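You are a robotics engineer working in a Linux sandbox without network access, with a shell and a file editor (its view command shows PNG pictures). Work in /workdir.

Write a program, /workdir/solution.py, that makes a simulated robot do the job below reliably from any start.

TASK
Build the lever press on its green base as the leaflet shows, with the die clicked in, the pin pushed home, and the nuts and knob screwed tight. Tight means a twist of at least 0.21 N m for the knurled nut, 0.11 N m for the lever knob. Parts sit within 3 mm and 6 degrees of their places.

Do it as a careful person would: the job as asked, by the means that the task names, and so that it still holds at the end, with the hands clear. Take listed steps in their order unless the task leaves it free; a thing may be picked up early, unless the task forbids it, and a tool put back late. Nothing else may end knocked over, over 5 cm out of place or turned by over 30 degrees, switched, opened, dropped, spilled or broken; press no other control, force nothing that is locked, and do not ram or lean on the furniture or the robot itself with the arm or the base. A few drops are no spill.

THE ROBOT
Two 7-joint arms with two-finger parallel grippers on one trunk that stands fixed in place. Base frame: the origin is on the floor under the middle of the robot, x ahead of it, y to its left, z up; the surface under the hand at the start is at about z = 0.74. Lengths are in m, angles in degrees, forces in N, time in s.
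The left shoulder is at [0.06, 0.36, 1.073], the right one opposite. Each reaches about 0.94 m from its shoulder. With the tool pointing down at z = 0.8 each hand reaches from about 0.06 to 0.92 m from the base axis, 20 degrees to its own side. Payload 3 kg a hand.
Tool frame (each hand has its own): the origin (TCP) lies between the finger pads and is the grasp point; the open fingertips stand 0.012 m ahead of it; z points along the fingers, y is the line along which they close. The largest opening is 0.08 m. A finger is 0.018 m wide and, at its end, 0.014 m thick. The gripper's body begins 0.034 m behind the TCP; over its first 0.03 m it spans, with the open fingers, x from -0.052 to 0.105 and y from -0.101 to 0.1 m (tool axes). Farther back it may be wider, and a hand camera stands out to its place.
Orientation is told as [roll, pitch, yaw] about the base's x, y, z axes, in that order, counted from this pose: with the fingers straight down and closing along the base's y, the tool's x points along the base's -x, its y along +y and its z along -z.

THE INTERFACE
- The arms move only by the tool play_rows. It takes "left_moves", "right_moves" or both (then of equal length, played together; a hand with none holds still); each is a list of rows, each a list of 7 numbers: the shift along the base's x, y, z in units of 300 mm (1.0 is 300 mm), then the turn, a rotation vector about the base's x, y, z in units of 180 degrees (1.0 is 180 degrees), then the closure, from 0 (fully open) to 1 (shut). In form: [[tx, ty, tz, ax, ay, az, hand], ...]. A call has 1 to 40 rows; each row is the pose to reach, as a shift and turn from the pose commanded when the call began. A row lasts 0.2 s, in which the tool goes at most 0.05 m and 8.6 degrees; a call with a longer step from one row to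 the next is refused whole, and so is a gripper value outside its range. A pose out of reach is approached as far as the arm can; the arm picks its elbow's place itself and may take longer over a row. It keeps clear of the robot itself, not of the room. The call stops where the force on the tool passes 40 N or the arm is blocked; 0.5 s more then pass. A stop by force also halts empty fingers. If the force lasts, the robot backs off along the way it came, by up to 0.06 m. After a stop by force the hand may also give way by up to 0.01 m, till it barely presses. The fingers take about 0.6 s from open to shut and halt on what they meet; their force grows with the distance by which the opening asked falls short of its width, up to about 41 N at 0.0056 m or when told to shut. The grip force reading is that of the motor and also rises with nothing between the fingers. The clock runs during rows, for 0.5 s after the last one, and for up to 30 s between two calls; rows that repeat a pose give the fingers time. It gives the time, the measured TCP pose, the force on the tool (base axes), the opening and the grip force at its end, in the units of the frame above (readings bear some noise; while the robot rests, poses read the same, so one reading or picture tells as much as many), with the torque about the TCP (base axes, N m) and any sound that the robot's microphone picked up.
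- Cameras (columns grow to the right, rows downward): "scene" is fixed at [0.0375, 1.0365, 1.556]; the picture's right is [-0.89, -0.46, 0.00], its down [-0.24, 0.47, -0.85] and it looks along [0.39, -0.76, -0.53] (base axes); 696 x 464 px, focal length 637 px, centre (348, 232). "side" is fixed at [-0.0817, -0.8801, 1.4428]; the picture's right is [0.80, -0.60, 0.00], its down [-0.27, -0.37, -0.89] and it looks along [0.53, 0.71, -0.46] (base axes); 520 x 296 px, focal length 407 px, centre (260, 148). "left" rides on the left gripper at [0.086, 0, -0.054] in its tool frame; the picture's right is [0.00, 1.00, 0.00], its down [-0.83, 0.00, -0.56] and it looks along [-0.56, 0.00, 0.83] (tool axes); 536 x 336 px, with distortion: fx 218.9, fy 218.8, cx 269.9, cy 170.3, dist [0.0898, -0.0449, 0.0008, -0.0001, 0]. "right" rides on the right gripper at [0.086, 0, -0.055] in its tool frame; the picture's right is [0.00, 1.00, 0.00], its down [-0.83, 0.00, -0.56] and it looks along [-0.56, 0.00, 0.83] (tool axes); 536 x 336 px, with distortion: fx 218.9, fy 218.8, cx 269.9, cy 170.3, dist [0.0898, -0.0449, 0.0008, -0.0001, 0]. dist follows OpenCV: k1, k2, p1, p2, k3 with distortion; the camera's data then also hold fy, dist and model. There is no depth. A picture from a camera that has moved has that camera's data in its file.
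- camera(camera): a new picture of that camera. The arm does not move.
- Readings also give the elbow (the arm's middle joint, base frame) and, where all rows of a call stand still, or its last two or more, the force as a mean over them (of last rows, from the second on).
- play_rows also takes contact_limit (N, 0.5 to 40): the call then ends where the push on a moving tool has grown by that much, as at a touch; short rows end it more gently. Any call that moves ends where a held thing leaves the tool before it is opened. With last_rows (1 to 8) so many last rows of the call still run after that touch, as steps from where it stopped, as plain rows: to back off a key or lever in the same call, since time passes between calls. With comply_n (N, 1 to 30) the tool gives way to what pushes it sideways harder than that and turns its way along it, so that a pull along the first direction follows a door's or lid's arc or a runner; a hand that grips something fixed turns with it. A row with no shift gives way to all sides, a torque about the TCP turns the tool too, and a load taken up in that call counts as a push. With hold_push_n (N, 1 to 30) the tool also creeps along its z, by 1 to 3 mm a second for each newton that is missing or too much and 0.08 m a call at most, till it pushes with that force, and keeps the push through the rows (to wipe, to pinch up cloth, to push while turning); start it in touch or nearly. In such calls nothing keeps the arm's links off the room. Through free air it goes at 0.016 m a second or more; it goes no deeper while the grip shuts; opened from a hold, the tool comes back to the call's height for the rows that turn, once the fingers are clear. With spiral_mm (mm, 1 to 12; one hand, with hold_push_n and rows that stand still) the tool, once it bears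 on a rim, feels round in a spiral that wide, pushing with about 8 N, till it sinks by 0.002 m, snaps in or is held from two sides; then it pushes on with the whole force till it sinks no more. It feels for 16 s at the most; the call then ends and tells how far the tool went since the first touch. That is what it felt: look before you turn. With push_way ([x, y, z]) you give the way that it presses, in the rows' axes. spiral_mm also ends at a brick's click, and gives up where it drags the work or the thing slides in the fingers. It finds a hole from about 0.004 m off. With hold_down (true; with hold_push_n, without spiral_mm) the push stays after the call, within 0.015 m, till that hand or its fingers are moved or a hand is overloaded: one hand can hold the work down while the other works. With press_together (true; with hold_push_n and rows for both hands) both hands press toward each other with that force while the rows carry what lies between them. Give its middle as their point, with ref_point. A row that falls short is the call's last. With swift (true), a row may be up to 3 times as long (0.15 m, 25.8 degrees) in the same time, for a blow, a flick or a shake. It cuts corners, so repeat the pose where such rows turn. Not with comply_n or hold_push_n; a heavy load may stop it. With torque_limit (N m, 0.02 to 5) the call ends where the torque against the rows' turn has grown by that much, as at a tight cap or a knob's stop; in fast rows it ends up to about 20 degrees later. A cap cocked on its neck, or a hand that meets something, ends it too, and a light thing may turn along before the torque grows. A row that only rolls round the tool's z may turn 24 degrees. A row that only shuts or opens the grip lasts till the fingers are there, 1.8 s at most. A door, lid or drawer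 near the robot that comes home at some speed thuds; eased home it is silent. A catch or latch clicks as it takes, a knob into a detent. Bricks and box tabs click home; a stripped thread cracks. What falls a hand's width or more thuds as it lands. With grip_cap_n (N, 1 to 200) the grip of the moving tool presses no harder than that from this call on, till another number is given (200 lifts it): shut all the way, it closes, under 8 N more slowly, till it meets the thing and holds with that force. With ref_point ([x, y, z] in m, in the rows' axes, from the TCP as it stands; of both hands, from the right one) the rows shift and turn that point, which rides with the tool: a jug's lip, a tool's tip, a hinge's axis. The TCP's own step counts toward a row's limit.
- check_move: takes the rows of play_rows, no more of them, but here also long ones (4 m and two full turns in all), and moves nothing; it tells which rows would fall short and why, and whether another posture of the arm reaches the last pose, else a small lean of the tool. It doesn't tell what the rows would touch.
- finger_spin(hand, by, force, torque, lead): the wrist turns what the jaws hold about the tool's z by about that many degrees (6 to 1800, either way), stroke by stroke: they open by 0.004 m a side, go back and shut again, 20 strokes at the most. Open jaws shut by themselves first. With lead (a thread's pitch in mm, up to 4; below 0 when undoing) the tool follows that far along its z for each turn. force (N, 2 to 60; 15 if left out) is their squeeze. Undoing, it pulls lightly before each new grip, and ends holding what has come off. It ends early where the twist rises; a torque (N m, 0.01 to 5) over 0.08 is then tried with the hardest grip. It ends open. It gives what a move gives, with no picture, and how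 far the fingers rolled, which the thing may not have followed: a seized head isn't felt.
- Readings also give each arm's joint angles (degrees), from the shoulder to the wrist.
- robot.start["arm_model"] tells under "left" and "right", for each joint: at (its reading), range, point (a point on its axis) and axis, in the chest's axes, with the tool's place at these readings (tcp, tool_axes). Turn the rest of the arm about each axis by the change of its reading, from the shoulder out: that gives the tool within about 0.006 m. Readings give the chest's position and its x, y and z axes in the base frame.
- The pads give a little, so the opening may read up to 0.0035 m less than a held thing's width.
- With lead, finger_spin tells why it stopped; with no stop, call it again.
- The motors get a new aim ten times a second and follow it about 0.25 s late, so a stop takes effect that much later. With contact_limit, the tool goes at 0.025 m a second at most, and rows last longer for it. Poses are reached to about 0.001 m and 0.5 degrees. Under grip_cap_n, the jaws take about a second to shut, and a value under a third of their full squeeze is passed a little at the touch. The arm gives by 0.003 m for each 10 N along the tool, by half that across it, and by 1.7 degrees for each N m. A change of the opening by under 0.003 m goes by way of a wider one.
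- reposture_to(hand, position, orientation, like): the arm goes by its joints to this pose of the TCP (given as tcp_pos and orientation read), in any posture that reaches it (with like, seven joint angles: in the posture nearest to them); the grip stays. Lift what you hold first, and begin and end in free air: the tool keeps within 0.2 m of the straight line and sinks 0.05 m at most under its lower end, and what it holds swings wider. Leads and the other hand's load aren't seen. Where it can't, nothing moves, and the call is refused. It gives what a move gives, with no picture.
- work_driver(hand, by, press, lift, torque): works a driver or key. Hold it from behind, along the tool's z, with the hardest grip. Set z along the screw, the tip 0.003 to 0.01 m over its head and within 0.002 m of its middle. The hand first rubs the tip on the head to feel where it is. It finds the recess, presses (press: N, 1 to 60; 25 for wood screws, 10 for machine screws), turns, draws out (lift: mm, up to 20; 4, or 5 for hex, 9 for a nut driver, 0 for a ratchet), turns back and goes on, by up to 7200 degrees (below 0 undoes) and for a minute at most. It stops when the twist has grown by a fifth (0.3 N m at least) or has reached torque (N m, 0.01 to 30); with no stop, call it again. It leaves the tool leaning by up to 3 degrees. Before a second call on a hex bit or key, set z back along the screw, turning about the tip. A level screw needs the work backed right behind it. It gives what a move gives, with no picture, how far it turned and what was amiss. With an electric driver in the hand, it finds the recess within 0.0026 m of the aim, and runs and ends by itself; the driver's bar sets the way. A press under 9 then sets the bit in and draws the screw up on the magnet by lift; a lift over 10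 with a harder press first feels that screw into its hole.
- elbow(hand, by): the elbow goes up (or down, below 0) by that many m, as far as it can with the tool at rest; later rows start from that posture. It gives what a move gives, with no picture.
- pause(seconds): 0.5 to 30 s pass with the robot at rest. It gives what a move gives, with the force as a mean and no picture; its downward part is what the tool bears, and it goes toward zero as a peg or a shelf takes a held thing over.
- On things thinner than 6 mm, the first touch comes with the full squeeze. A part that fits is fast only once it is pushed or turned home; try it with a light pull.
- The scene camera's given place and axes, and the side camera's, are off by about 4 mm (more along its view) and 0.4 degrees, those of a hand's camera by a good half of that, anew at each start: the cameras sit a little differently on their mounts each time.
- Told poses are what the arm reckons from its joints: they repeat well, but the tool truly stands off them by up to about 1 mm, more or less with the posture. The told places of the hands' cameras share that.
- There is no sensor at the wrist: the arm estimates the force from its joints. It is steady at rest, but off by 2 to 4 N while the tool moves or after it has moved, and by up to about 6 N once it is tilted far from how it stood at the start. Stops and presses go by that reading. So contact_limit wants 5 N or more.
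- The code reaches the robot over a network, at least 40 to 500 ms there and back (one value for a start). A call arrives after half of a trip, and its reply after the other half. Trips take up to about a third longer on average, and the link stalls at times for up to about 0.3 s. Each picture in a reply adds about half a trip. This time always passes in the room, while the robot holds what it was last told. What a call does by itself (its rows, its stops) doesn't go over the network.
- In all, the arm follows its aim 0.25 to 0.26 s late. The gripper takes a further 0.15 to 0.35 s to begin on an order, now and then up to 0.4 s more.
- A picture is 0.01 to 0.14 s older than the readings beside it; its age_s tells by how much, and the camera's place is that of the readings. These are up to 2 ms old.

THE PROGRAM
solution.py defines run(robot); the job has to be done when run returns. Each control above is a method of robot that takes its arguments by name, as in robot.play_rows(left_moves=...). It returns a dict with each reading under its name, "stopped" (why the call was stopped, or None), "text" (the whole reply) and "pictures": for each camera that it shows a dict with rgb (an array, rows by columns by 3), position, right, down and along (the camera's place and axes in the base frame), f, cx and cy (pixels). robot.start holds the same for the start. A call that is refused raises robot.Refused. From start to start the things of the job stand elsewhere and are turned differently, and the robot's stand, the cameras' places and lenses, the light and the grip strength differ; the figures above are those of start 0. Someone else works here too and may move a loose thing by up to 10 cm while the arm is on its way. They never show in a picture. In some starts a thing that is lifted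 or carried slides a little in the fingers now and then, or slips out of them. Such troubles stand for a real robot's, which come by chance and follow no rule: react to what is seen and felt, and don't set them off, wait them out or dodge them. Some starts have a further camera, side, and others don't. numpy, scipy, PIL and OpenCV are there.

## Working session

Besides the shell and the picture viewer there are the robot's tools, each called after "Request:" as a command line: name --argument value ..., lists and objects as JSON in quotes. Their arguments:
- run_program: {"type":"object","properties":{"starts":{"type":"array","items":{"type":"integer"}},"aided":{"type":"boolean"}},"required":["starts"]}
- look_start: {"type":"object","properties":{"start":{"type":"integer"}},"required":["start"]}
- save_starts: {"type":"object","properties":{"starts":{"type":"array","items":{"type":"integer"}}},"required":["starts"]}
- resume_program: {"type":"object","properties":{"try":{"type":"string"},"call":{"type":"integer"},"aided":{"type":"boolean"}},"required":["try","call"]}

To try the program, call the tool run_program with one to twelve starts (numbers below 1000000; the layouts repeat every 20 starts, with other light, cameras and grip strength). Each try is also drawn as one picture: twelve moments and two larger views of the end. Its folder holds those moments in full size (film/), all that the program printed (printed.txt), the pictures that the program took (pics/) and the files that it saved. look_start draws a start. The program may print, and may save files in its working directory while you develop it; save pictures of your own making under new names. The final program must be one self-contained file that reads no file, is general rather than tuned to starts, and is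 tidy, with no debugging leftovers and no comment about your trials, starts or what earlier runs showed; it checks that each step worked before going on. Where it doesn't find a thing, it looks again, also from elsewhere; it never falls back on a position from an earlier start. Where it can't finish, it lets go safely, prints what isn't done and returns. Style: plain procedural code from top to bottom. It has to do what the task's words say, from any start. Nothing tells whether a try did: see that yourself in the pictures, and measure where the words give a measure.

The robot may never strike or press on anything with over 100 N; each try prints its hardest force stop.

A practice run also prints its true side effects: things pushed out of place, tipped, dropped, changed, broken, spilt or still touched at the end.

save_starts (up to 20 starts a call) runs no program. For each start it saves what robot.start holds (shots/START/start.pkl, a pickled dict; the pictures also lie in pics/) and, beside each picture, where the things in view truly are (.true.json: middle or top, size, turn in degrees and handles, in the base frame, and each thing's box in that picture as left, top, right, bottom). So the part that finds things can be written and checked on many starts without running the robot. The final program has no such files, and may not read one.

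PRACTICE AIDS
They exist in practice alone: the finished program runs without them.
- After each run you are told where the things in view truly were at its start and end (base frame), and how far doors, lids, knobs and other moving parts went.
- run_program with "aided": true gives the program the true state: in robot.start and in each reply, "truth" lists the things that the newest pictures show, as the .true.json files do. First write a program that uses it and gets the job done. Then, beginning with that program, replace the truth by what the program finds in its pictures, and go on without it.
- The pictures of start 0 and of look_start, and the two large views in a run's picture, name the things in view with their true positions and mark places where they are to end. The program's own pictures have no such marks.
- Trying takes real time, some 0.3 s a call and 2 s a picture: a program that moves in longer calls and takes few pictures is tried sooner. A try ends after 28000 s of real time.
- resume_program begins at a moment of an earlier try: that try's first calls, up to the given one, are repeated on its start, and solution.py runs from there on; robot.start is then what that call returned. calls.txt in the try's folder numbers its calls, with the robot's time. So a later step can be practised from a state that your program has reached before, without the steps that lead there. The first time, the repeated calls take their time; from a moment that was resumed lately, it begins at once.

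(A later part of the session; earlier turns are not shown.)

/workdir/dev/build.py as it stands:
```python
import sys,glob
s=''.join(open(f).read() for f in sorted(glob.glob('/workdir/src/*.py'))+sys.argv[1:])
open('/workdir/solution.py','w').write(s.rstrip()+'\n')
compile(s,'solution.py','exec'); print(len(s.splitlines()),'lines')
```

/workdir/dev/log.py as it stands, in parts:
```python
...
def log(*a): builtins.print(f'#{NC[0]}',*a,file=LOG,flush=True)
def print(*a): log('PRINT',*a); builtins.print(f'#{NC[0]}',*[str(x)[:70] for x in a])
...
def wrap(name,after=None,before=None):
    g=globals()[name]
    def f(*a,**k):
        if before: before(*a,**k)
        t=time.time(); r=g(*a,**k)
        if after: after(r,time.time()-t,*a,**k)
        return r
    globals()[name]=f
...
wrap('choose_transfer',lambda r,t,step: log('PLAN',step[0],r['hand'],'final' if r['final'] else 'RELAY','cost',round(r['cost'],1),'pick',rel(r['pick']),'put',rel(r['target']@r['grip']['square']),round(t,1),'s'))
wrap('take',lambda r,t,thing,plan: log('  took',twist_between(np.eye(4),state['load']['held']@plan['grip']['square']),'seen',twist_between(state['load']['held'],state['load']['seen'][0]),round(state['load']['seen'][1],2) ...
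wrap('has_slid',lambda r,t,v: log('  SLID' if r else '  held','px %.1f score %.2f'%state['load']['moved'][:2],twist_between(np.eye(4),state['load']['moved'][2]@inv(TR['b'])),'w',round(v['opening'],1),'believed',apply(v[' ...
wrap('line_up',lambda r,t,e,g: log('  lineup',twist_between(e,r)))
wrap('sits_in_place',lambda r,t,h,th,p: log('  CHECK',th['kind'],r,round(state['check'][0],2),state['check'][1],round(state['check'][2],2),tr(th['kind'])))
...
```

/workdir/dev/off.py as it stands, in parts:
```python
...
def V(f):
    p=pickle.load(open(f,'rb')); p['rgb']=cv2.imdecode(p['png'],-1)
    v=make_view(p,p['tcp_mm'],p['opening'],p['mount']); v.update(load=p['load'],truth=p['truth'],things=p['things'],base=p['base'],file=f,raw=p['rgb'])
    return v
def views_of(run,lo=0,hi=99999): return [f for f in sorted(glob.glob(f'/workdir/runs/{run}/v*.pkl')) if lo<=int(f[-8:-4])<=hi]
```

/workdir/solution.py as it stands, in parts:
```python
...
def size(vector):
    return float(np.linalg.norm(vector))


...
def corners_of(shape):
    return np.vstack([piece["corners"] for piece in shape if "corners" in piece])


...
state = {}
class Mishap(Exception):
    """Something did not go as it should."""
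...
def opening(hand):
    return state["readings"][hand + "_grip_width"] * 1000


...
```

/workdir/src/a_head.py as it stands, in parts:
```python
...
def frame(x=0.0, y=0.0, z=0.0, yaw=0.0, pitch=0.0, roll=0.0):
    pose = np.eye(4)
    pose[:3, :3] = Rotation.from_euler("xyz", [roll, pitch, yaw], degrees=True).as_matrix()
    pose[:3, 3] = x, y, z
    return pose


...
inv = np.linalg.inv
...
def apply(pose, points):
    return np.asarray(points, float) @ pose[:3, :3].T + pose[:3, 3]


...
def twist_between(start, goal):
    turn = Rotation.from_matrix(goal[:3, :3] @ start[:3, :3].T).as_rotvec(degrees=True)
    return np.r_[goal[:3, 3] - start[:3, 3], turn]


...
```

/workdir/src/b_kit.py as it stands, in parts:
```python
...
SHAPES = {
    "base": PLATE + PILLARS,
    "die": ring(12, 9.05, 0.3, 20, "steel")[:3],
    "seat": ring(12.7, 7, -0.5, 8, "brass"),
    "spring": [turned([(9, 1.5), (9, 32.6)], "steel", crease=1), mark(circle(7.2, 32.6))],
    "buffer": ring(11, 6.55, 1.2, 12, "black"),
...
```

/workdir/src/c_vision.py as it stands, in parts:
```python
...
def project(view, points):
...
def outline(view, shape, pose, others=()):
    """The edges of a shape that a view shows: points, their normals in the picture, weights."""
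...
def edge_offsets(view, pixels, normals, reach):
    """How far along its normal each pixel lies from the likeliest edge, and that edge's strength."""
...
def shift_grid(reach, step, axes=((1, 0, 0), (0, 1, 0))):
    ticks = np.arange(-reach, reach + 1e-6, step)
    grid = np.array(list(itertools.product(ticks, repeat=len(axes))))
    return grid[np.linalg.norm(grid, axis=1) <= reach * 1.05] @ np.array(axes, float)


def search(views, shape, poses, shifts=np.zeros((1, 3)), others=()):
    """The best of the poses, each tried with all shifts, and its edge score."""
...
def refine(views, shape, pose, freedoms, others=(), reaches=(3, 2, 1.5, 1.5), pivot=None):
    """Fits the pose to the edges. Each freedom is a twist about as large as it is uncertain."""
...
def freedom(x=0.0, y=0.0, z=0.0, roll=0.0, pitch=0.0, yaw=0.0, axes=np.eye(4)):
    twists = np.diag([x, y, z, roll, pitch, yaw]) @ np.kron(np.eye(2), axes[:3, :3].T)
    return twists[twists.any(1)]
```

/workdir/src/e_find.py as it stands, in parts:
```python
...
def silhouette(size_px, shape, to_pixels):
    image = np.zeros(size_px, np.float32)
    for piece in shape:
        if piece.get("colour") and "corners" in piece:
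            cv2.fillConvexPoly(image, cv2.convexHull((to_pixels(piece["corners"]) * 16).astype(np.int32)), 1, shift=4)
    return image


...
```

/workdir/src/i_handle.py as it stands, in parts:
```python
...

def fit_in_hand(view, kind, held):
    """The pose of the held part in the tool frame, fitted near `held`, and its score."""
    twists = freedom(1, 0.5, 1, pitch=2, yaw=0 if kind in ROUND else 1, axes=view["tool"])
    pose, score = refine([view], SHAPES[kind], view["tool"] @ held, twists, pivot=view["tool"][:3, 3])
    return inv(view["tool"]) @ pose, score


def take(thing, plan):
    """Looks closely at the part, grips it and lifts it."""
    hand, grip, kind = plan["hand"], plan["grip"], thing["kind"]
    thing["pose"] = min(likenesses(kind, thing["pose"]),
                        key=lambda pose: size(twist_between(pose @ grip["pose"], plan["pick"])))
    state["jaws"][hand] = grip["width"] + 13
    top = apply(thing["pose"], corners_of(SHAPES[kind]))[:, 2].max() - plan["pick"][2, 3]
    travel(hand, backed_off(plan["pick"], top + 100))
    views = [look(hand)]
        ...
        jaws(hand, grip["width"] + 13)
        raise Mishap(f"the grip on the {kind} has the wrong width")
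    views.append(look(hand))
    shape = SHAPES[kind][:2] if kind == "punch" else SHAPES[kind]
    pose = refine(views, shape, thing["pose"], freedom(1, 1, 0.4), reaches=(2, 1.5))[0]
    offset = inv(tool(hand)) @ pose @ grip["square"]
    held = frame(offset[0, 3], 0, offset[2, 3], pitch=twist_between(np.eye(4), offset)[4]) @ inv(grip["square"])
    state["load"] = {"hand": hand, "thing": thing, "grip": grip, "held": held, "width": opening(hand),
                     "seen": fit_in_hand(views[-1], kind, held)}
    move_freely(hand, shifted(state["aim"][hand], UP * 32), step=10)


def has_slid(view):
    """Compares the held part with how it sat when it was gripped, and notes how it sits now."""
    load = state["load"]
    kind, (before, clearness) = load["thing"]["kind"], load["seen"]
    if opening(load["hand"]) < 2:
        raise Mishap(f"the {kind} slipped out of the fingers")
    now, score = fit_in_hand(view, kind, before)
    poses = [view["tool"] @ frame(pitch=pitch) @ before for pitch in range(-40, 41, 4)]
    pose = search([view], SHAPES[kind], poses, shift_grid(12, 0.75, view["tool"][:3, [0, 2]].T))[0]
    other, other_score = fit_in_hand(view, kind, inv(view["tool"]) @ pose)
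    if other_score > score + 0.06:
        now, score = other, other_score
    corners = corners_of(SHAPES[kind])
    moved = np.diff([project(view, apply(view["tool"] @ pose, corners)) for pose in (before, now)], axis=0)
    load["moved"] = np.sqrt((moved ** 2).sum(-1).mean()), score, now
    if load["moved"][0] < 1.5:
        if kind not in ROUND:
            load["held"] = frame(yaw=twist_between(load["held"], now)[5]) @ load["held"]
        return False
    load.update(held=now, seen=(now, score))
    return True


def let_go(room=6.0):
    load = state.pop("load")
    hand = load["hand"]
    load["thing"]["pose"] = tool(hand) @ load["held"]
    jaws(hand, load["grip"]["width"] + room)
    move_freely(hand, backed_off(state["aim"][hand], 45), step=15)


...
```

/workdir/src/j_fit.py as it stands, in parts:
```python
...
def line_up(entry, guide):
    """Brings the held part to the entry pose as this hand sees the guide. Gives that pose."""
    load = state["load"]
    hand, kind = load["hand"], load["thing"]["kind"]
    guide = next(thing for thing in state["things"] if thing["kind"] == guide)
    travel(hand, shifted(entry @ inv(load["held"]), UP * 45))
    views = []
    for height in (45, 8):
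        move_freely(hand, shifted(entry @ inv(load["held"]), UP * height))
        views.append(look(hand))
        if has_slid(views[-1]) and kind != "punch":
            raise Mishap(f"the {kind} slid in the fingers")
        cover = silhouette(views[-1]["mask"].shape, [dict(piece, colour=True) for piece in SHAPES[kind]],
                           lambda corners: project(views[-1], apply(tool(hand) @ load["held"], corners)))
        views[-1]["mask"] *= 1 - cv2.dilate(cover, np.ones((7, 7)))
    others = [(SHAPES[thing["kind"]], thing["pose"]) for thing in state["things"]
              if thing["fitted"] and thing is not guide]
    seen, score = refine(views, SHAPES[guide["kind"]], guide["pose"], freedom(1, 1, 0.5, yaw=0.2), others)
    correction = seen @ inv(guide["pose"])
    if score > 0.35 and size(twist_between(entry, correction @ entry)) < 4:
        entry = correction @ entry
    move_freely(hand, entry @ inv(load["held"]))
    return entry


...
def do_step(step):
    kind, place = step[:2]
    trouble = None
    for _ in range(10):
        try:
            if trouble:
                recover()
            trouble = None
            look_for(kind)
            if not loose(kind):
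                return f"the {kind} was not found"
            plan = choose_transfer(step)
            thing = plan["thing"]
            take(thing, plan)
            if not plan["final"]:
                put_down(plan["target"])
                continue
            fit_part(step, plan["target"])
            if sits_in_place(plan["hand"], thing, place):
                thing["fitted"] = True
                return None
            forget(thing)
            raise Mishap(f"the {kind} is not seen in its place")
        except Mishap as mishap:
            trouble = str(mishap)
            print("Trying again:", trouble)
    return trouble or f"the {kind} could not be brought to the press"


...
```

View /workdir/v/a.png

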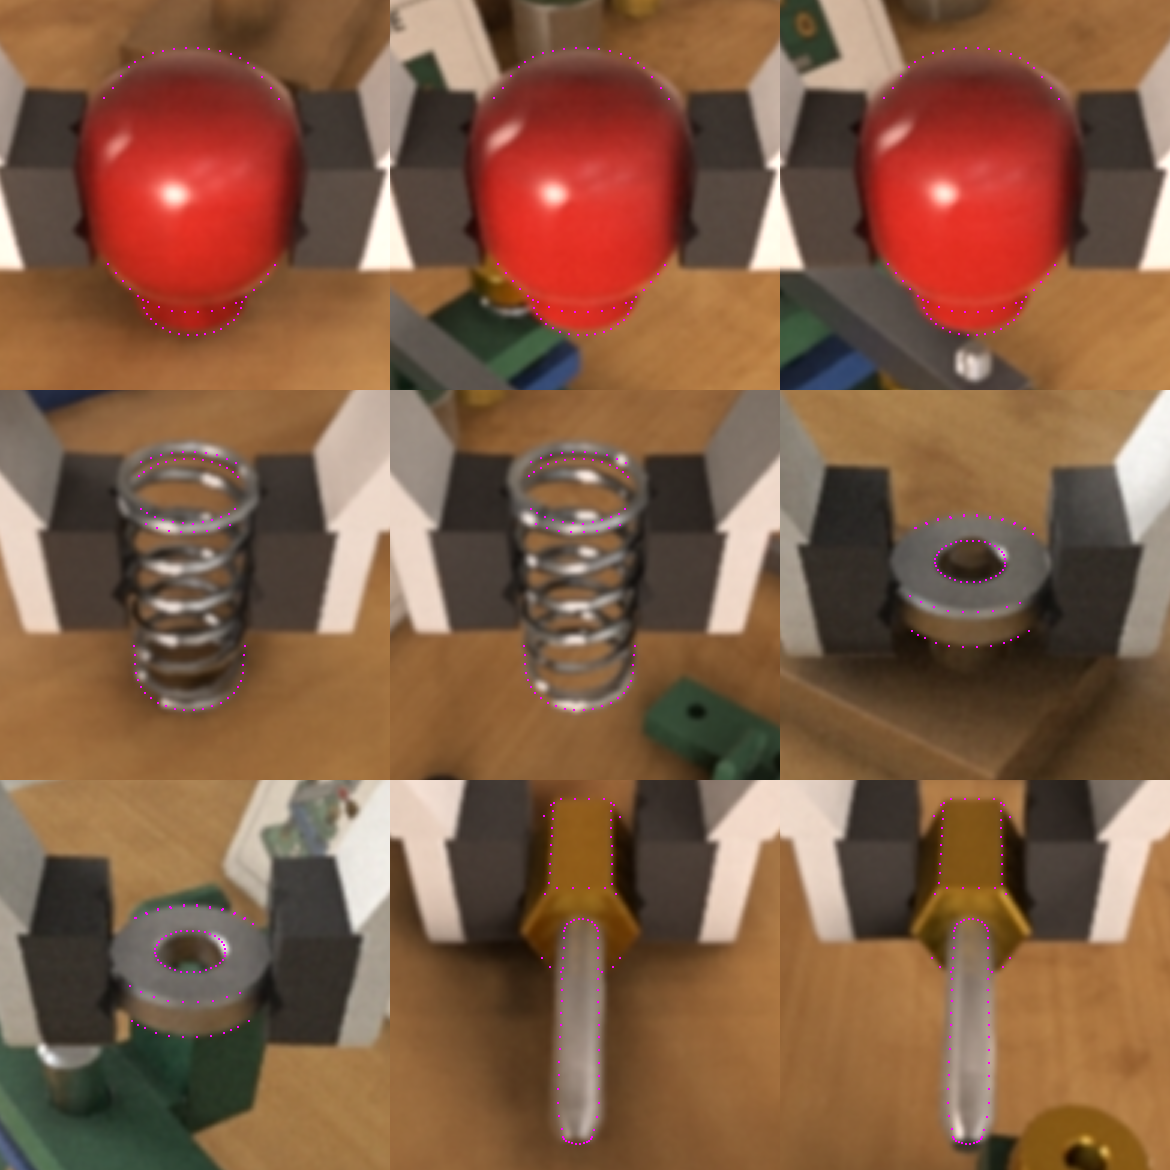

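```bash
cd /workdir && python - <<'EOF'
s=open('src/i_handle.py').read()
a=s.index('def fit_in_hand'); b=s.index('def take')
s=s[:a]+'''def cover_of(view, kind, held, margin):
    """1 on the pixels that the held part covers."""
    cover = silhouette(view["mask"].shape, [dict(piece, colour=True) for piece in SHAPES[kind]],
                       lambda corners: project(view, apply(view["tool"] @ held, corners)))
    return cv2.dilate(cover, np.ones((2 * margin + 1,) * 2))


def traced(view, kind, held):
    """The edges that the view shows on the held part, as a shape in the tool frame."""
    strength = np.linalg.norm(view["slopes"], axis=2) * view["mask"] * cover_of(view, kind, held, 2)
    rows, columns = np.nonzero(strength > 0.45)
    angles = np.arctan2(*view["slopes"][rows, columns].T[::-1]) / 2
    pixels, normals = np.c_[columns, rows], np.c_[np.cos(angles), np.sin(angles)]
    offsets, weights = edge_offsets(view, pixels, normals, 1.5)
    pixels = pixels + normals * offsets[:, None]
    known = outline(dict(view, mask=np.ones_like(view["mask"])), SHAPES[kind], view["tool"] @ held)[0]
    points = known[KDTree(project(view, known)).query(pixels)[1]]
    scale = apply(inv(view["pose"]), points)[:, 2:] / view["focal"]
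    for _ in range(3):
        points = points + ((pixels - project(view, points)) * scale) @ view["pose"][:3, :2].T
    axes = view["tool"][:3, :3]
    along, sight = (normals[:, ::-1] * [1, -1] * scale) @ view["pose"][:3, :2].T, view["pose"][:3, 3] - points
    edges = np.c_[apply(inv(view["tool"]), points), along @ axes, sight @ axes, sight @ axes, weights]
    return [{"edges": edges[np.abs(offsets) < 0.5]}]


'''+s[b:]
open('src/i_handle.py','w').write(s)
EOF
cat > /tmp/a.py <<'EOF'
exec(open('/workdir/dev/off.py').read())
ims=[]
for run in ('017_start0','017_start1'):
    fs=views_of(run,70); ref=None
    for f in fs:
        v=V(f)
        if not v['load']:
            prev=v; ref=None; continue
        L=v['load']; k=L['thing']['kind']
        if ref is None:
            ref=traced(prev,k,L['held'])
        tw=freedom(1,0.5,1,pitch=2,yaw=1,axes=v['tool'])
        t=time.time()
        p,s=refine([v],ref,v['tool'],tw)
        poses=[v['tool']@frame(pitch=a) for a in range(-40,41,4)]
        q=search([v],ref,poses,shift_grid(12,0.75,v['tool'][:3,[0,2]].T))[0]
        q,s2=refine([v],ref,q,tw)
        print(run[-1],f[-8:-4],k,len(ref[0]['edges']),'s0 %.2f'%search([v],ref,[v['tool']])[1],'%.2f'%s,twist_between(np.eye(4),inv(v['tool'])@p).round(1)[[0,1,2,4,5]],'%.2f'%s2,twist_between(np.eye(4),inv(v['tool'])@q).round(1)[[0,2,4]],'%.1fs'%(time.time()-t))
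EOF
python /tmp/a.py | awk 'NR%2==1'
```

```text
0 0087 die 633 s0 0.62 0.63 [ 0.3 -0.1 -0.2  0.1 -0.2] 0.63 [ 0.3 -0.2  0.1] 0.4s
0 0129 seat 591 s0 0.61 0.61 [-0.   0.1  0.   0.3 -0.5] 0.61 [-0.3  0.3  0.1] 0.5s
0 0151 seat 586 s0 0.58 0.58 [ 0.1  0.  -0.1  0.1 -0. ] 0.58 [ 0.1 -0.1  0.1] 0.3s
0 0173 spring 989 s0 0.59 0.59 [-0.   0.   0.  -0.1  0.1] 0.59 [-0.   0.  -0.1] 0.5s
0 0195 spring 949 s0 0.62 0.62 [-0.1 -0.   0.1 -0.1 -0. ] 0.62 [-0.1  0.1 -0.1] 0.5s
0 0215 spring 978 s0 0.63 0.63 [-0.1 -0.   0.  -0.  -0.3] 0.63 [-0.1  0.  -0. ] 0.5s
0 0235 spring 941 s0 0.62 0.62 [-0.1  0.   0.  -0.1 -0. ] 0.62 [-0.1  0.  -0.1] 0.5s
0 0255 spring 952 s0 0.62 0.62 [-0.2  0.   0.1  0.1  0.1] 0.62 [-0.2  0.1  0.1] 0.5s
0 0261 spring 952 s0 0.80 0.80 [ 0.  -0.  -0.   0.   0.3] 0.80 [ 0. -0.  0.] 0.6s
0 0279 spring 942 s0 0.62 0.62 [-0.   0.   0.  -0.   0.2] 0.62 [-0.  0. -0.] 0.5s
0 0301 bar 1644 s0 0.79 0.79 [-0.  -0.   0.  -0.1  0. ] 0.79 [-0.   0.  -0.1] 1.0s
0 0323 buffer 477 s0 0.55 0.56 [-0.4  0.   0.3  0.  -0.5] 0.59 [-3.   2.1 -1.7] 0.2s
0 0346 buffer 663 s0 0.41 0.41 [-0.   0.  -0.   0.4 -0.1] 0.41 [-0.  -0.   0.4] 0.3s
0 0371 punch 744 s0 0.59 0.61 [-0.2 -0.1  0.1  0.1 -0.8] 0.61 [-6.2  2.4 -3.4] 0.3s
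0 0393 bridge 3723 s0 0.64 0.64 [-0.   0.   0.1  0.1 -0.1] 0.64 [-0.   0.1  0.1] 2.2s
0 0416 washer 298 s0 0.59 0.60 [-0.  -0.   0.  -0.1 -0.2] 0.60 [-2.2  1.5 -1.4] 0.2s
0 0440 washer 321 s0 0.64 0.64 [-0.4 -0.   0.3 -0.3  0. ] 0.64 [-2.   1.3 -1.2] 0.2s
0 0458 washer 364 s0 0.56 0.56 [ 0.2 -0.  -0.2  0.   0.2] 0.57 [ 0.8 -0.6  0.4] 0.1s
0 0480 nut 497 s0 0.62 0.62 [ 0.1 -0.  -0.  -0.  -0. ] 0.62 [ 0.1 -0.  -0. ] 0.3s
0 0558 nut 494 s0 0.74 0.74 [ 0.1  0.  -0.1 -0.2 -0.1] 0.74 [ 0.1 -0.1 -0.2] 0.2s
0 0635 lever 1045 s0 0.77 0.77 [-0.   0.   0.   0.1  0. ] 0.77 [-0.   0.   0.1] 0.6s
0 0659 pin 465 s0 0.69 0.70 [-0.2  0.   0.1 -0.2 -0.1] 0.70 [-0.2  0.1 -0.2] 0.2s
0 0679 pin 514 s0 0.83 0.83 [ 0.1  0.  -0.   0.3  0.1] 0.83 [ 0.1 -0.   0.3] 0.3s
0 0699 pin 503 s0 0.84 0.84 [0.  0.  0.  0.2 0.1] 0.84 [0.  0.  0.2] 0.2s
0 0717 pin 507 s0 0.62 0.61 [ 0.   0.   0.1  0.1 -0.4] 0.61 [0.  0.1 0.1] 0.4s
0 0741 knob 1156 s0 0.60 0.60 [ 0.  -0.1  0.1  0.1 -0.2] 0.60 [0.  0.1 0.1] 0.7s
0 0761 knob 1088 s0 0.61 0.61 [ 0.4 -0.1 -0.3 -0.1  0.1] 0.63 [ 0.4  0.1 -1.5] 0.8s
0 0767 knob 1088 s0 0.56 0.56 [ 0.3 -0.1 -0.3 -0.3 -0. ] 0.57 [ 5.8 -5.2 -2.6] 0.5s
0 0787 knob 1027 s0 0.58 0.58 [ 0.3 -0.1 -0.3 -0.8  0.1] 0.60 [ 4.8 -4.5 -2.2] 0.5s
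0 0807 knob 1005 s0 0.56 0.56 [ 0.1 -0.1 -0.1 -0.9  0.3] 0.57 [ 6.3 -5.6 -4. ] 0.5s
0 0827 knob 1002 s0 0.58 0.58 [ 0.3 -0.1 -0.2 -0.9  0.4] 0.58 [ 0.5 -0.4 -0.9] 0.5s
0 0847 knob 991 s0 0.56 0.56 [ 0.3 -0.1 -0.2 -0.7  0. ] 0.58 [ 5.1 -4.9 -1.8] 0.5s
0 0867 knob 970 s0 0.59 0.59 [ 0.1 -0.1 -0.1 -0.3  0.3] 0.60 [ 0.5 -0.5 -0.6] 0.4s
0 0887 knob 980 s0 0.58 0.58 [ 0.  -0.1 -0.1 -0.5  0.2] 0.60 [ 5.2 -4.8 -3. ] 0.6s
0 0907 knob 999 s0 0.57 0.56 [ 0.3 -0.2 -0.2 -1.   0.2] 0.59 [ 6.4 -5.7 -3.9] 0.7s
1 0087 die 625 s0 0.57 0.57 [ 0.1 -0.1 -0.1  0.  -0.1] 0.57 [ 0.1 -0.1  0. ] 0.5s
1 0110 seat 557 s0 0.57 0.57 [ 0.3  0.  -0.2  0.3  0.1] 0.58 [ 0.7 -0.5  0.5] 0.4s
1 0132 seat 557 s0 0.57 0.58 [ 0.2 -0.  -0.1  0.2  0.4] 0.58 [ 0.2 -0.1  0.2] 0.3s
1 0154 spring 1010 s0 0.57 0.57 [-0.  -0.1  0.  -0.2 -0.2] 0.57 [-0.   0.  -0.2] 0.7s
1 0176 spring 1040 s0 0.63 0.63 [ 0.2  0.  -0.1 -0.   0. ] 0.63 [ 0.2 -0.1 -0. ] 0.7s
1 0198 bar 2184 s0 0.54 0.54 [ 0.   0.1 -0.   0.  -0. ] 0.54 [ 0. -0.  0.] 1.3s
1 0220 buffer 390 s0 0.60 0.59 [ 0.  -0.  -0.  -0.1 -0.1] 0.59 [ 0.  -0.  -0.1] 0.2s
1 0243 buffer 486 s0 0.49 0.49 [-0.4  0.   0.2 -0.3 -0.1] 0.49 [-0.4  0.2 -0.3] 0.3s
1 0266 punch 684 s0 0.58 0.60 [-0.2 -0.1  0.1  0.3 -0.3] 0.60 [-0.2  0.1  0.3] 0.4s
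1 0288 bridge 2811 s0 0.67 0.67 [-0.2 -0.   0.1  0.1 -0. ] 0.67 [-0.2  0.1  0.1] 1.7s
1 0312 washer 296 s0 0.54 0.54 [-0.1  0.   0.1  0.1  0. ] 0.54 [-0.1  0.1  0.1] 0.2s
1 0334 washer 273 s0 0.69 0.69 [ 0.1 -0.  -0.1  0.  -0.1] 0.69 [ 0.1 -0.1  0. ] 0.2s
1 0355 nut 542 s0 0.44 0.44 [-0.3  0.   0.4  0.1  0. ] 0.45 [-1.2  1.1 -0.8] 0.2s
1 0432 nut 402 s0 0.65 0.65 [-0.1  0.1  0.1 -0.2 -0.1] 0.65 [-0.4  0.3 -0.4] 0.2s
1 0509 lever 1376 s0 0.73 0.73 [-0.1  0.   0.  -0.  -0. ] 0.73 [-0.1  0.  -0. ] 0.6s
1 0530 pin 296 s0 0.59 0.59 [ 0.2  0.  -0.1 -0.   0.1] 0.58 [ 0.9 -0.6  0.3] 0.1s
1 0554 knob 918 s0 0.43 0.43 [ 0.2  0.  -0.1 -0.4  0.4] 0.43 [ 0.2 -0.1 -0.4] 0.6s
```

```bash
cd /workdir && python - <<'EOF'
s=open('src/i_handle.py').read()
s=s.replace('''"seen": fit_in_hand(views[-1], kind, held)}''','''"edges": traced(views[-1], kind, held)}''')
a=s.index('def has_slid'); b=s.index('def let_go')
s=s[:a]+'''def has_slid(view):
    """Compares the held part with how it sat before, and notes how it sits now."""
    load, pose = state["load"], view["tool"]
    kind, edges = load["thing"]["kind"], load["edges"]
    if opening(load["hand"]) < 2:
        raise Mishap(f"the {kind} slipped out of the fingers")
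    twists = freedom(1, 0.5, 1, pitch=2, yaw=1, axes=pose)
    now, score = refine([view], edges, pose, twists)
    other = search([view], edges, [pose @ frame(pitch=pitch) for pitch in range(-42, 43, 3)],
                   shift_grid(12, 0.75, pose[:3, [0, 2]].T))[0]
    other, other_score = refine([view], edges, other, twists)
    if other_score > score + 0.07:
        now, score = other, other_score
    slide = twist_between(np.eye(4), inv(pose) @ now)
    load["moved"] = slide, score
    if size(slide[:3]) < 0.9 and abs(slide[4]) < 1.6:
        return False
    load["held"] = frame(slide[0], 0, slide[2], pitch=slide[4]) @ load["held"]
    load["edges"] = traced(view, kind, load["held"])
    return True


'''+s[b:]
open('src/i_handle.py','w').write(s)
s=open('src/j_fit.py').read()
a=s.index('        cover = silhouette(views[-1]'); b=s.index('    others = [(SHAPES[thing["kind"]], thing["pose"]) for thing in state["things"]\n              if thing["fitted"] and thing is not guide]')
s=s[:a]+'        views[-1]["mask"] *= 1 - cover_of(views[-1], kind, load["held"], 3)\n'+s[b:]
s=s.replace("for _ in range(10):\n        try:","for _ in range(5):\n        try:")
open('src/j_fit.py','w').write(s)
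s=open('dev/log.py').read()
s=s.replace("""'seen',twist_between(state['load']['held'],state['load']['seen'][0]),round(state['load']['seen'][1],2),""","")
a=s.index("wrap('has_slid'"); b=s.index("wrap('line_up'")
s=s[:a]+'''def _slid(r,t,v):
    L=state['load']; k=L['thing']['kind']; c=corners_of(SHAPES[k]); bel=apply(v['tool']@L['held'],(c.max(0)+c.min(0))/2)
    T=sorted([x for x in TR.get('now',[]) if x['name'].endswith(k)],key=lambda x: size(np.array(x['centre'])*1000-bel))[:1]
    log('  SLID' if r else '  held',k,L['moved'][0][[0,1,2,4,5]],'score %.2f'%L['moved'][1],'w',round(v['opening'],1),'true-believed(tool)',[((np.array(x['centre'])*1000-bel)@v['tool'][:3,:3],x['tilt']) for x in T])
wrap('has_slid',_slid)
'''+s[b:]
open('dev/log.py','w').write(s)
EOF
python dev/build.py dev/log.py && python -c "import ast;ast.parse(open('solution.py').read())"
```

```text
1331 lines
```

Request:
run_program --starts '[22,24,25,27,28,29,31,32,34,36,38,39]' --aided true

```text
start 22: the program ran to its end; ended at 496 s after 296 calls; force stops 1, the hardest at 40 N; side effects: press buffer is still touched; picture: runs/018_start22/film.png
truly, at the start (base frame, m): spring seat middle [0.387, 0.128, 0.744], turned 113.0 degrees; return spring middle [0.259, 0.302, 0.757], turned -54.0 degrees; rubber buffer middle [0.57, 0.187, 0.746], turned -145.0 degrees; thick washer middle [0.39, -0.039, 0.76], turned -99.0 degrees; spring seat middle [0.388, 0.279, 0.744], turned 150.0 degrees; return spring middle [0.578, 0.373, 0.757], turned -52.0 degrees; rubber buffer middle [0.587, 0.041, 0.746], turned -14.0 degrees; thick washer middle [0.383, -0.088, 0.76], turned -99.0 degrees; slide bar middle [0.506, 0.322, 0.747], turned -76.0 degrees; punch middle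 [0.307, 0.157, 0.78], turned -76.0 degrees; press bridge middle [0.493, -0.089, 0.765], turned -117.0 degrees; press lever middle [0.553, -0.25, 0.75], turned -90.0 degrees; pivot pin middle [0.33, 0.065, 0.747], turned -66.0 degrees; nest die middle [0.44, 0.417, 0.75], turned 26.0 degrees; knurled nut middle [0.268, -0.063, 0.748], turned 102.0 degrees; knurled nut middle [0.318, -0.199, 0.748], turned 9.0 degrees
truly, at the end (base frame, m): spring seat middle [0.495, 0.042, 0.758], turned 107.0 degrees; return spring middle [0.494, 0.042, 0.779], turned -66.0 degrees; rubber buffer middle [0.496, 0.138, 0.816], turned 160.0 degrees; thick washer middle [0.39, -0.039, 0.76], turned -99.0 degrees; spring seat middle [0.495, 0.138, 0.758], turned 148.0 degrees; return spring middle [0.495, 0.138, 0.779], turned -82.0 degrees; rubber buffer middle [0.395, -0.071, 0.972], turned -152.0 degrees; thick washer middle [0.383, -0.088, 0.76], turned -99.0 degrees; slide bar middle [0.495, 0.09, 0.803], turned -90.0 degrees; punch middle [0.308, 0.157, 0.78], turned -76.0 degrees; press bridge middle [0.493, -0.089, 0.765], turned -117.0 degrees; press lever middle [0.553, -0.25, 0.75], turned -90.0 degrees; pivot pin middle [0.33, 0.065, 0.747], turned -66.0 degrees; nest die middle [0.495, 0.09, 0.758], turned -10.0 degrees; knurled nut middle [0.268, -0.063, 0.748], turned 102.0 degrees; knurled nut middle [0.318, -0.199, 0.748], turned 9.0 degrees
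#108 Trying again: the left hand was stopped: stopped in row 1 (left hand): the held thin
#275 Trying again: the buffer slid in the fingers
#280 Trying again: the right hand was stopped: stopped in row 2 (right hand): the force o
#285 Trying again: the right hand fell short of its goal
#290 Trying again: the right hand fell short of its goal
#295 Trying again: the right hand fell short of its goal
#295 Stopped: the right hand fell short of its goal. Not fitted: buffer, punch, bridge, washer, washer, nut, nut, lever, pin, knob
k
    move_freely(hand, raised(state["aim"][hand]), rest)
    ~~~~~~~~~~~^^^^^^^^^^^^^^^^^^^^^^^^^^^^^^^^^^^^^^^^
  File "solution.py", line 617, in move_freely
    raise Mishap(f"the {hand} hand was stopped: {reply['stopped']}")
<run_path>.Mishap: the right hand was stopped: stopped in row 6 (right hand): the arm was blocked (arm near the robot's body); the commanded pose is now the measured one

start 24: the simulator could not run this start; take another

start 25: the simulator could not run this start; take another

start 27: the program ran to its end; ended at 440 s after 265 calls; force stops 4, the hardest at 96 N; side effects: press buffer is still touched; picture: runs/018_start27/film.png
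truly, at the start (base frame, m): spring seat middle [0.57, -0.034, 0.744], turned 3.0 degrees; return spring middle [0.293, 0.254, 0.757], turned 18.0 degrees; rubber buffer middle [0.377, -0.165, 0.746], turned -93.0 degrees; thick washer middle [0.396, -0.227, 0.76], turned -91.0 degrees; spring seat middle [0.625, 0.083, 0.744], turned 54.0 degrees; return spring middle [0.33, 0.126, 0.757], turned -66.0 degrees; rubber buffer middle [0.53, 0.208, 0.746], turned 81.0 degrees; thick washer middle [0.396, -0.277, 0.76], turned -91.0 degrees; slide bar middle [0.501, 0.099, 0.747], turned 124.0 degrees; punch middle [0.391, -0.004, 0.78], turned -104.0 degrees; press bridge middle [0.578, -0.26, 0.765], turned 15.0 degrees; press lever middle [0.343, -0.397, 0.75], turned 80.0 degrees; pivot pin middle [0.334, -0.026, 0.747], turned -114.0 degrees; nest die middle [0.387, 0.159, 0.75], turned -137.0 degrees; knurled nut middle [0.547, -0.365, 0.748], turned 3.0 degrees; knurled nut middle [0.453, -0.241, 0.748], turned 108.0 degrees
truly, at the end (base frame, m): spring seat middle [0.495, -0.108, 0.758], turned 42.0 degrees; return spring middle [0.495, -0.107, 0.779], turned -12.0 degrees; rubber buffer middle [0.4, -0.479, 1.043], turned -141.0 degrees; thick washer middle [0.396, -0.227, 0.76], turned -91.0 degrees; spring seat middle [0.495, -0.012, 0.758], turned 22.0 degrees; return spring middle [0.494, -0.012, 0.779], turned -71.0 degrees; rubber buffer middle [0.495, -0.013, 0.816], turned 63.0 degrees; thick washer middle [0.396, -0.277, 0.76], turned -91.0 degrees; slide bar middle [0.495, -0.06, 0.803], turned 90.0 degrees; punch middle [0.391, -0.004, 0.78], turned -104.0 degrees; press bridge middle [0.578, -0.26, 0.765], turned 15.0 degrees; press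 lever middle [0.343, -0.397, 0.75], turned 80.0 degrees; pivot pin middle [0.334, -0.026, 0.747], turned -114.0 degrees; nest die middle [0.495, -0.06, 0.758], turned -167.0 degrees; knurled nut middle [0.547, -0.365, 0.748], turned 3.0 degrees; knurled nut middle [0.453, -0.241, 0.748], turned 108.0 degrees
#249 Trying again: the buffer slid in the fingers
#253 Trying again: the right hand was stopped: stopped in row 7 (right hand): the force o
#256 Trying again: the right hand was stopped: stopped in row 6 (right hand): the force o
#259 Trying again: the right hand was stopped: stopped in row 6 (right hand): the force o
#262 Trying again: the right hand was stopped: stopped in row 6 (right hand): the force o
#262 Stopped: the right hand was stopped: stopped in row 6 (right hand): th buffer, punch, bridge, washer, washer, nut, nut, lever, pin, knob

start 28: the simulator could not run this start; take another

start 29: the program ran to its end; ended at 749 s after 416 calls; force stops 0; side effects: none; picture: runs/018_start29/film.png
truly, at the start (base frame, m): spring seat middle [0.542, -0.061, 0.744], turned 5.0 degrees; return spring middle [0.605, 0.003, 0.757], turned 4.0 degrees; rubber buffer middle [0.657, 0.195, 0.746], turned 53.0 degrees; thick washer middle [0.521, -0.172, 0.76], turned -108.0 degrees; spring seat middle [0.59, 0.071, 0.744], turned -8.0 degrees; return spring middle [0.504, 0.161, 0.757], turned -81.0 degrees; rubber buffer middle [0.578, 0.196, 0.746], turned -27.0 degrees; thick washer middle [0.506, -0.22, 0.76], turned -108.0 degrees; slide bar middle [0.573, 0.298, 0.747], turned 21.0 degrees; punch middle [0.523, 0.09, 0.78], turned -95.0 degrees; press bridge middle [0.681, -0.179, 0.765], turned 164.0 degrees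; press lever middle [0.695, -0.353, 0.75], turned 101.0 degrees; pivot pin middle [0.557, 0.009, 0.747], turned -118.0 degrees; nest die middle [0.796, 0.201, 0.75], turned -20.0 degrees; knurled nut middle [0.674, 0.135, 0.748], turned 45.0 degrees; knurled nut middle [0.763, 0.115, 0.748], turned 30.0 degrees
truly, at the end (base frame, m): spring seat middle [0.695, 0.038, 0.758], turned 0.0 degrees; return spring middle [0.694, -0.059, 0.779], turned 28.0 degrees; rubber buffer middle [0.695, 0.038, 0.816], turned 68.0 degrees; thick washer middle [0.521, -0.172, 0.76], turned -108.0 degrees; spring seat middle [0.695, -0.058, 0.758], turned 17.0 degrees; return spring middle [0.694, 0.039, 0.779], turned -81.0 degrees; rubber buffer middle [0.695, -0.059, 0.816], turned -20.0 degrees; thick washer middle [0.506, -0.22, 0.76], turned -108.0 degrees; slide bar middle [0.695, -0.011, 0.803], turned -90.0 degrees; punch middle [0.695, -0.011, 0.82], turned -101.0 degrees; press bridge middle [0.71, -0.226, 0.753], turned 120.0 degrees; press lever middle [0.695, -0.353, 0.75], turned 101.0 degrees; pivot pin middle [0.557, 0.009, 0.747], turned -118.0 degrees; nest die middle [0.695, -0.01, 0.758], turned -14.0 degrees; knurled nut middle [0.674, 0.135, 0.748], turned 45.0 degrees; knurled nut middle [0.763, 0.115, 0.748], turned 30.0 degrees
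#202 Trying again: the bar slid in the fingers
#244 Trying again: the left hand was stopped: stopped in row 1 (left hand): the held thin
#335 Trying again: the right hand was stopped: stopped in row 8 (right hand): the held th
#415 Stopped: the bridge could not be brought to the press. Not fitted: bridge, washer, washer, nut, nut, lever, pin, knob

start 31: the program ran to its end; ended at 1516 s after 742 calls; force stops 0; side effects: none; picture: runs/018_start31/film.png
truly, at the start (base frame, m): spring seat middle [0.481, 0.28, 0.744], turned 172.0 degrees; return spring middle [0.555, 0.279, 0.757], turned 70.0 degrees; rubber buffer middle [0.543, 0.135, 0.746], turned -130.0 degrees; thick washer middle [0.549, -0.064, 0.76], turned -124.0 degrees; spring seat middle [0.706, 0.246, 0.744], turned -89.0 degrees; return spring middle [0.577, 0.213, 0.757], turned 21.0 degrees; rubber buffer middle [0.593, 0.422, 0.746], turned 87.0 degrees; thick washer middle [0.521, -0.105, 0.76], turned -124.0 degrees; slide bar middle [0.737, 0.336, 0.747], turned -43.0 degrees; punch middle [0.627, 0.281, 0.78], turned -94.0 degrees; press bridge middle [0.761, -0.107, 0.765], turned 157.0 degrees; press lever middle [0.582, -0.193, 0.75], turned 84.0 degrees; pivot pin middle [0.543, 0.035, 0.747], turned -103.0 degrees; nest die middle [0.493, 0.495, 0.75], turned 30.0 degrees; knurled nut middle [0.79, 0.203, 0.748], turned -101.0 degrees; knurled nut middle [0.639, -0.076, 0.748], turned 123.0 degrees
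truly, at the end (base frame, m): spring seat middle [0.695, 0.188, 0.758], turned 160.0 degrees; return spring middle [0.695, 0.188, 0.779], turned 66.0 degrees; rubber buffer middle [0.695, 0.092, 0.816], turned -129.0 degrees; thick washer middle [0.695, 0.188, 0.839], turned -93.0 degrees; spring seat middle [0.695, 0.092, 0.758], turned -58.0 degrees; return spring middle [0.695, 0.093, 0.779], turned 33.0 degrees; rubber buffer middle [0.695, 0.188, 0.816], turned 68.0 degrees; thick washer middle [0.695, 0.092, 0.839], turned -137.0 degrees; slide bar middle [0.695, 0.14, 0.803], turned -90.0 degrees; punch middle [0.695, 0.14, 0.82], turned -112.0 degrees; press bridge middle [0.71, 0.14, 0.848], turned -90.0 degrees; press lever middle [0.684, 0.14, 0.864], turned -90.0 degrees; pivot pin middle [0.729, 0.131, 0.861], turned 166.0 degrees; nest die middle [0.695, 0.14, 0.758], turned -12.0 degrees; knurled nut middle [0.695, 0.092, 0.85], turned -82.0 degrees; knurled nut middle [0.695, 0.188, 0.85], turned 68.0 degrees
#568 Trying again: the left hand fell short of its goal
#588 Trying again: the left hand fell short of its goal
#608 Trying again: the left hand fell short of its goal
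#628 Trying again: the left hand fell short of its goal
#741 The press is built.

start 32: the program ran to its end; ended at 1367 s after 715 calls; force stops 0; side effects: none; picture: runs/018_start32/film.png
truly, at the start (base frame, m): spring seat middle [0.586, -0.092, 0.744], turned 29.0 degrees; return spring middle [0.814, 0.136, 0.757], turned 168.0 degrees; rubber buffer middle [0.485, 0.42, 0.746], turned 19.0 degrees; thick washer middle [0.519, -0.047, 0.76], turned -85.0 degrees; spring seat middle [0.644, 0.279, 0.744], turned 81.0 degrees; return spring middle [0.669, 0.319, 0.757], turned 16.0 degrees; rubber buffer middle [0.689, 0.252, 0.746], turned -60.0 degrees; thick washer middle [0.524, -0.096, 0.76], turned -85.0 degrees; slide bar middle [0.857, 0.383, 0.747], turned 12.0 degrees; punch middle [0.57, 0.22, 0.78], turned -93.0 degrees; press bridge middle [0.786, -0.045, 0.765], turned 46.0 degrees; press lever middle [0.63, -0.189, 0.75], turned 109.0 degrees; pivot pin middle [0.588, 0.013, 0.747], turned -92.0 degrees; nest die middle [0.486, 0.319, 0.75], turned 148.0 degrees; knurled nut middle [0.573, 0.141, 0.748], turned -50.0 degrees; knurled nut middle [0.476, 0.104, 0.748], turned 100.0 degrees
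truly, at the end (base frame, m): spring seat middle [0.695, 0.138, 0.758], turned -1.0 degrees; return spring middle [0.695, 0.043, 0.779], turned 149.0 degrees; rubber buffer middle [0.695, 0.137, 0.816], turned -12.0 degrees; spring seat middle [0.695, 0.042, 0.758], turned 28.0 degrees; return spring middle [0.694, 0.138, 0.779], turned -8.0 degrees; rubber buffer middle [0.695, 0.041, 0.816], turned -74.0 degrees; slide bar middle [0.695, 0.09, 0.803], turned -90.0 degrees; punch middle [0.695, 0.09, 0.82], turned -105.0 degrees; press bridge middle [0.71, 0.09, 0.848], turned -90.0 degrees; press lever middle [0.684, 0.091, 0.864], turned -90.0 degrees; pivot pin middle [0.729, 0.082, 0.861], turned 166.0 degrees; nest die middle [0.695, 0.09, 0.758], turned 125.0 degrees; knurled nut middle [0.695, 0.138, 0.85], turned -119.0 degrees; knurled nut middle [0.695, 0.042, 0.85], turned 28.0 degrees; lever knob middle [0.613, 0.091, 0.884], turned 126.0 degrees; barrel spring middle [0.543, -0.586, 0.759], turned -90.0 degrees
#623 Trying again: the knob slid in the fingers
#714 The press is built.

start 34: the simulator could not run this start; take another

start 36: the program ran to its end; ended at 1524 s after 646 calls; force stops 0; side effects: none; picture: runs/018_start36/film.png
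truly, at the start (base frame, m): spring seat middle [0.688, 0.267, 0.744], turned 123.0 degrees; return spring middle [0.724, 0.418, 0.757], turned 95.0 degrees; rubber buffer middle [0.378, 0.102, 0.746], turned 166.0 degrees; thick washer middle [0.475, -0.065, 0.76], turned -105.0 degrees; spring seat middle [0.488, 0.127, 0.744], turned 32.0 degrees; return spring middle [0.634, 0.317, 0.757], turned 135.0 degrees; rubber buffer middle [0.482, 0.23, 0.746], turned 88.0 degrees; thick washer middle [0.462, -0.113, 0.76], turned -105.0 degrees; slide bar middle [0.504, 0.422, 0.747], turned 15.0 degrees; punch middle [0.524, 0.324, 0.78], turned -116.0 degrees; press bridge middle [0.659, -0.103, 0.765], turned 154.0 degrees; press lever middle [0.593, -0.194, 0.75], turned 93.0 degrees; pivot pin middle [0.464, 0.062, 0.747], turned -56.0 degrees; nest die middle [0.444, 0.274, 0.75], turned -103.0 degrees; knurled nut middle [0.718, 0.019, 0.748], turned -135.0 degrees; knurled nut middle [0.362, -0.205, 0.748], turned 130.0 degrees
truly, at the end (base frame, m): spring seat middle [0.595, 0.188, 0.758], turned 99.0 degrees; return spring middle [0.596, 0.187, 0.779], turned 78.0 degrees; rubber buffer middle [0.595, 0.092, 0.816], turned -179.0 degrees; thick washer middle [0.594, 0.188, 0.839], turned -94.0 degrees; spring seat middle [0.595, 0.092, 0.758], turned 15.0 degrees; return spring middle [0.596, 0.092, 0.779], turned 123.0 degrees; rubber buffer middle [0.595, 0.188, 0.816], turned 112.0 degrees; thick washer middle [0.594, 0.092, 0.839], turned -87.0 degrees; slide bar middle [0.595, 0.14, 0.803], turned -90.0 degrees; punch middle [0.595, 0.14, 0.82], turned -134.0 degrees; press bridge middle [0.609, 0.141, 0.848], turned -90.0 degrees; press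 lever middle [0.583, 0.141, 0.864], turned -90.0 degrees; pivot pin middle [0.628, 0.131, 0.861], turned 166.0 degrees; nest die middle [0.595, 0.14, 0.758], turned -138.0 degrees; knurled nut middle [0.595, 0.092, 0.85], turned 127.0 degrees; knurled nut middle [0.595, 0.188, 0.85], turned 90.0 degrees
#645 The press is built.

start 38: the program ran to its end; ended at 604 s after 402 calls; force stops 0; side effects: none; picture: runs/018_start38/film.png
truly, at the start (base frame, m): spring seat middle [0.562, 0.038, 0.744], turned -38.0 degrees; return spring middle [0.456, 0.063, 0.757], turned -55.0 degrees; rubber buffer middle [0.518, 0.38, 0.746], turned 42.0 degrees; thick washer middle [0.519, -0.057, 0.76], turned -89.0 degrees; spring seat middle [0.457, 0.156, 0.744], turned 162.0 degrees; return spring middle [0.433, 0.257, 0.757], turned -52.0 degrees; rubber buffer middle [0.451, 0.423, 0.746], turned 142.0 degrees; thick washer middle [0.52, -0.107, 0.76], turned -89.0 degrees; slide bar middle [0.68, 0.254, 0.747], turned -28.0 degrees; punch middle [0.534, 0.124, 0.78], turned -117.0 degrees; press bridge middle [0.633, -0.089, 0.765], turned -179.0 degrees; press lever middle [0.741, -0.234, 0.75], turned 134.0 degrees; pivot pin middle [0.487, 0.007, 0.747], turned -59.0 degrees; nest die middle [0.548, 0.244, 0.75], turned -139.0 degrees; knurled nut middle [0.785, 0.007, 0.748], turned 97.0 degrees; knurled nut middle [0.528, -0.22, 0.748], turned 2.0 degrees
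truly, at the end (base frame, m): spring seat middle [0.645, 0.042, 0.758], turned -79.0 degrees; return spring middle [0.644, 0.042, 0.779], turned -91.0 degrees; rubber buffer middle [0.518, 0.38, 0.746], turned 42.0 degrees; thick washer middle [0.519, -0.057, 0.76], turned -89.0 degrees; spring seat middle [0.645, 0.138, 0.758], turned 135.0 degrees; return spring middle [0.644, 0.138, 0.779], turned -69.0 degrees; rubber buffer middle [0.451, 0.423, 0.746], turned 142.0 degrees; thick washer middle [0.52, -0.107, 0.76], turned -89.0 degrees; slide bar middle [0.534, 0.152, 0.756], turned -37.0 degrees; punch middle [0.518, 0.119, 0.78], turned -126.0 degrees; press bridge middle [0.633, -0.089, 0.765], turned -179.0 degrees; press lever middle [0.741, -0.234, 0.75], turned 134.0 degrees; pivot pin middle [0.487, 0.007, 0.747], turned -59.0 degrees; nest die middle [0.645, 0.09, 0.758], turned -157.0 degrees; knurled nut middle [0.785, 0.007, 0.748], turned 97.0 degrees; knurled nut middle [0.528, -0.22, 0.748], turned 2.0 degrees
#103 Trying again: the seat is not where it was seen
#127 Trying again: the left hand was stopped: stopped in row 1 (left hand): the held thin
#243 Trying again: the bar slid in the fingers
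#246 Trying again: the left hand was stopped: stopped in row 7 (left hand): the held thin
#269 Trying again: the grip on the bar has the wrong width
#275 Trying again: the bar is not where it was seen
#401 Stopped: the bar was not found. Not fitted: bar, buffer, buffer, punch, bridge, washer, washer, nut, nut, lever, p

start 39: the program ran to its end; ended at 917 s after 491 calls; force stops 0; side effects: none; picture: runs/018_start39/film.png
truly, at the start (base frame, m): spring seat middle [0.762, 0.299, 0.744], turned -103.0 degrees; return spring middle [0.715, 0.234, 0.757], turned -32.0 degrees; rubber buffer middle [0.634, -0.034, 0.746], turned 149.0 degrees; thick washer middle [0.534, -0.043, 0.76], turned -88.0 degrees; spring seat middle [0.761, 0.382, 0.744], turned -139.0 degrees; return spring middle [0.471, 0.313, 0.757], turned 112.0 degrees; rubber buffer middle [0.798, 0.167, 0.746], turned 108.0 degrees; thick washer middle [0.536, -0.093, 0.76], turned -88.0 degrees; slide bar middle [0.66, 0.313, 0.747], turned 97.0 degrees; punch middle [0.499, 0.079, 0.78], turned -66.0 degrees; press bridge middle [0.731, -0.097, 0.765], turned 180.0 degrees; press lever middle [0.804, -0.197, 0.75], turned 71.0 degrees; pivot pin middle [0.549, 0.182, 0.747], turned -99.0 degrees; nest die middle [0.842, 0.331, 0.75], turned 159.0 degrees; knurled nut middle [0.787, 0.033, 0.748], turned -45.0 degrees; knurled nut middle [0.594, -0.185, 0.748], turned 15.0 degrees
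truly, at the end (base frame, m): spring seat middle [0.695, 0.042, 0.758], turned -116.0 degrees; return spring middle [0.695, 0.042, 0.779], turned -38.0 degrees; rubber buffer middle [0.695, 0.138, 0.816], turned -176.0 degrees; thick washer middle [0.694, 0.138, 0.839], turned -77.0 degrees; spring seat middle [0.695, 0.138, 0.758], turned -158.0 degrees; return spring middle [0.695, 0.139, 0.779], turned 94.0 degrees; thick washer middle [0.694, 0.042, 0.839], turned -83.0 degrees; slide bar middle [0.695, 0.09, 0.803], turned 90.0 degrees; punch middle [0.695, 0.09, 0.82], turned -65.0 degrees; press bridge middle [0.709, 0.09, 0.848], turned -90.0 degrees; press lever middle [0.804, -0.197, 0.75], turned 71.0 degrees; pivot pin middle [0.549, 0.182, 0.747], turned -99.0 degrees; nest die middle [0.695, 0.09, 0.758], turned 106.0 degrees; knurled nut middle [0.787, 0.033, 0.748], turned -45.0 degrees; knurled nut middle [0.695, 0.138, 0.85], turned -45.0 degrees; lever knob middle [0.684, -0.23, 0.757], turned 169.0 degrees
#434 Trying again: no hand can get at the nut
#448 Trying again: no hand can get at the nut
#462 Trying again: no hand can get at the nut
#476 Trying again: no hand can get at the nut
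#490 Trying again: no hand can get at the nut
#490 Stopped: no hand can get at the nut. Not fitted: nut, lever, pin, knob
```

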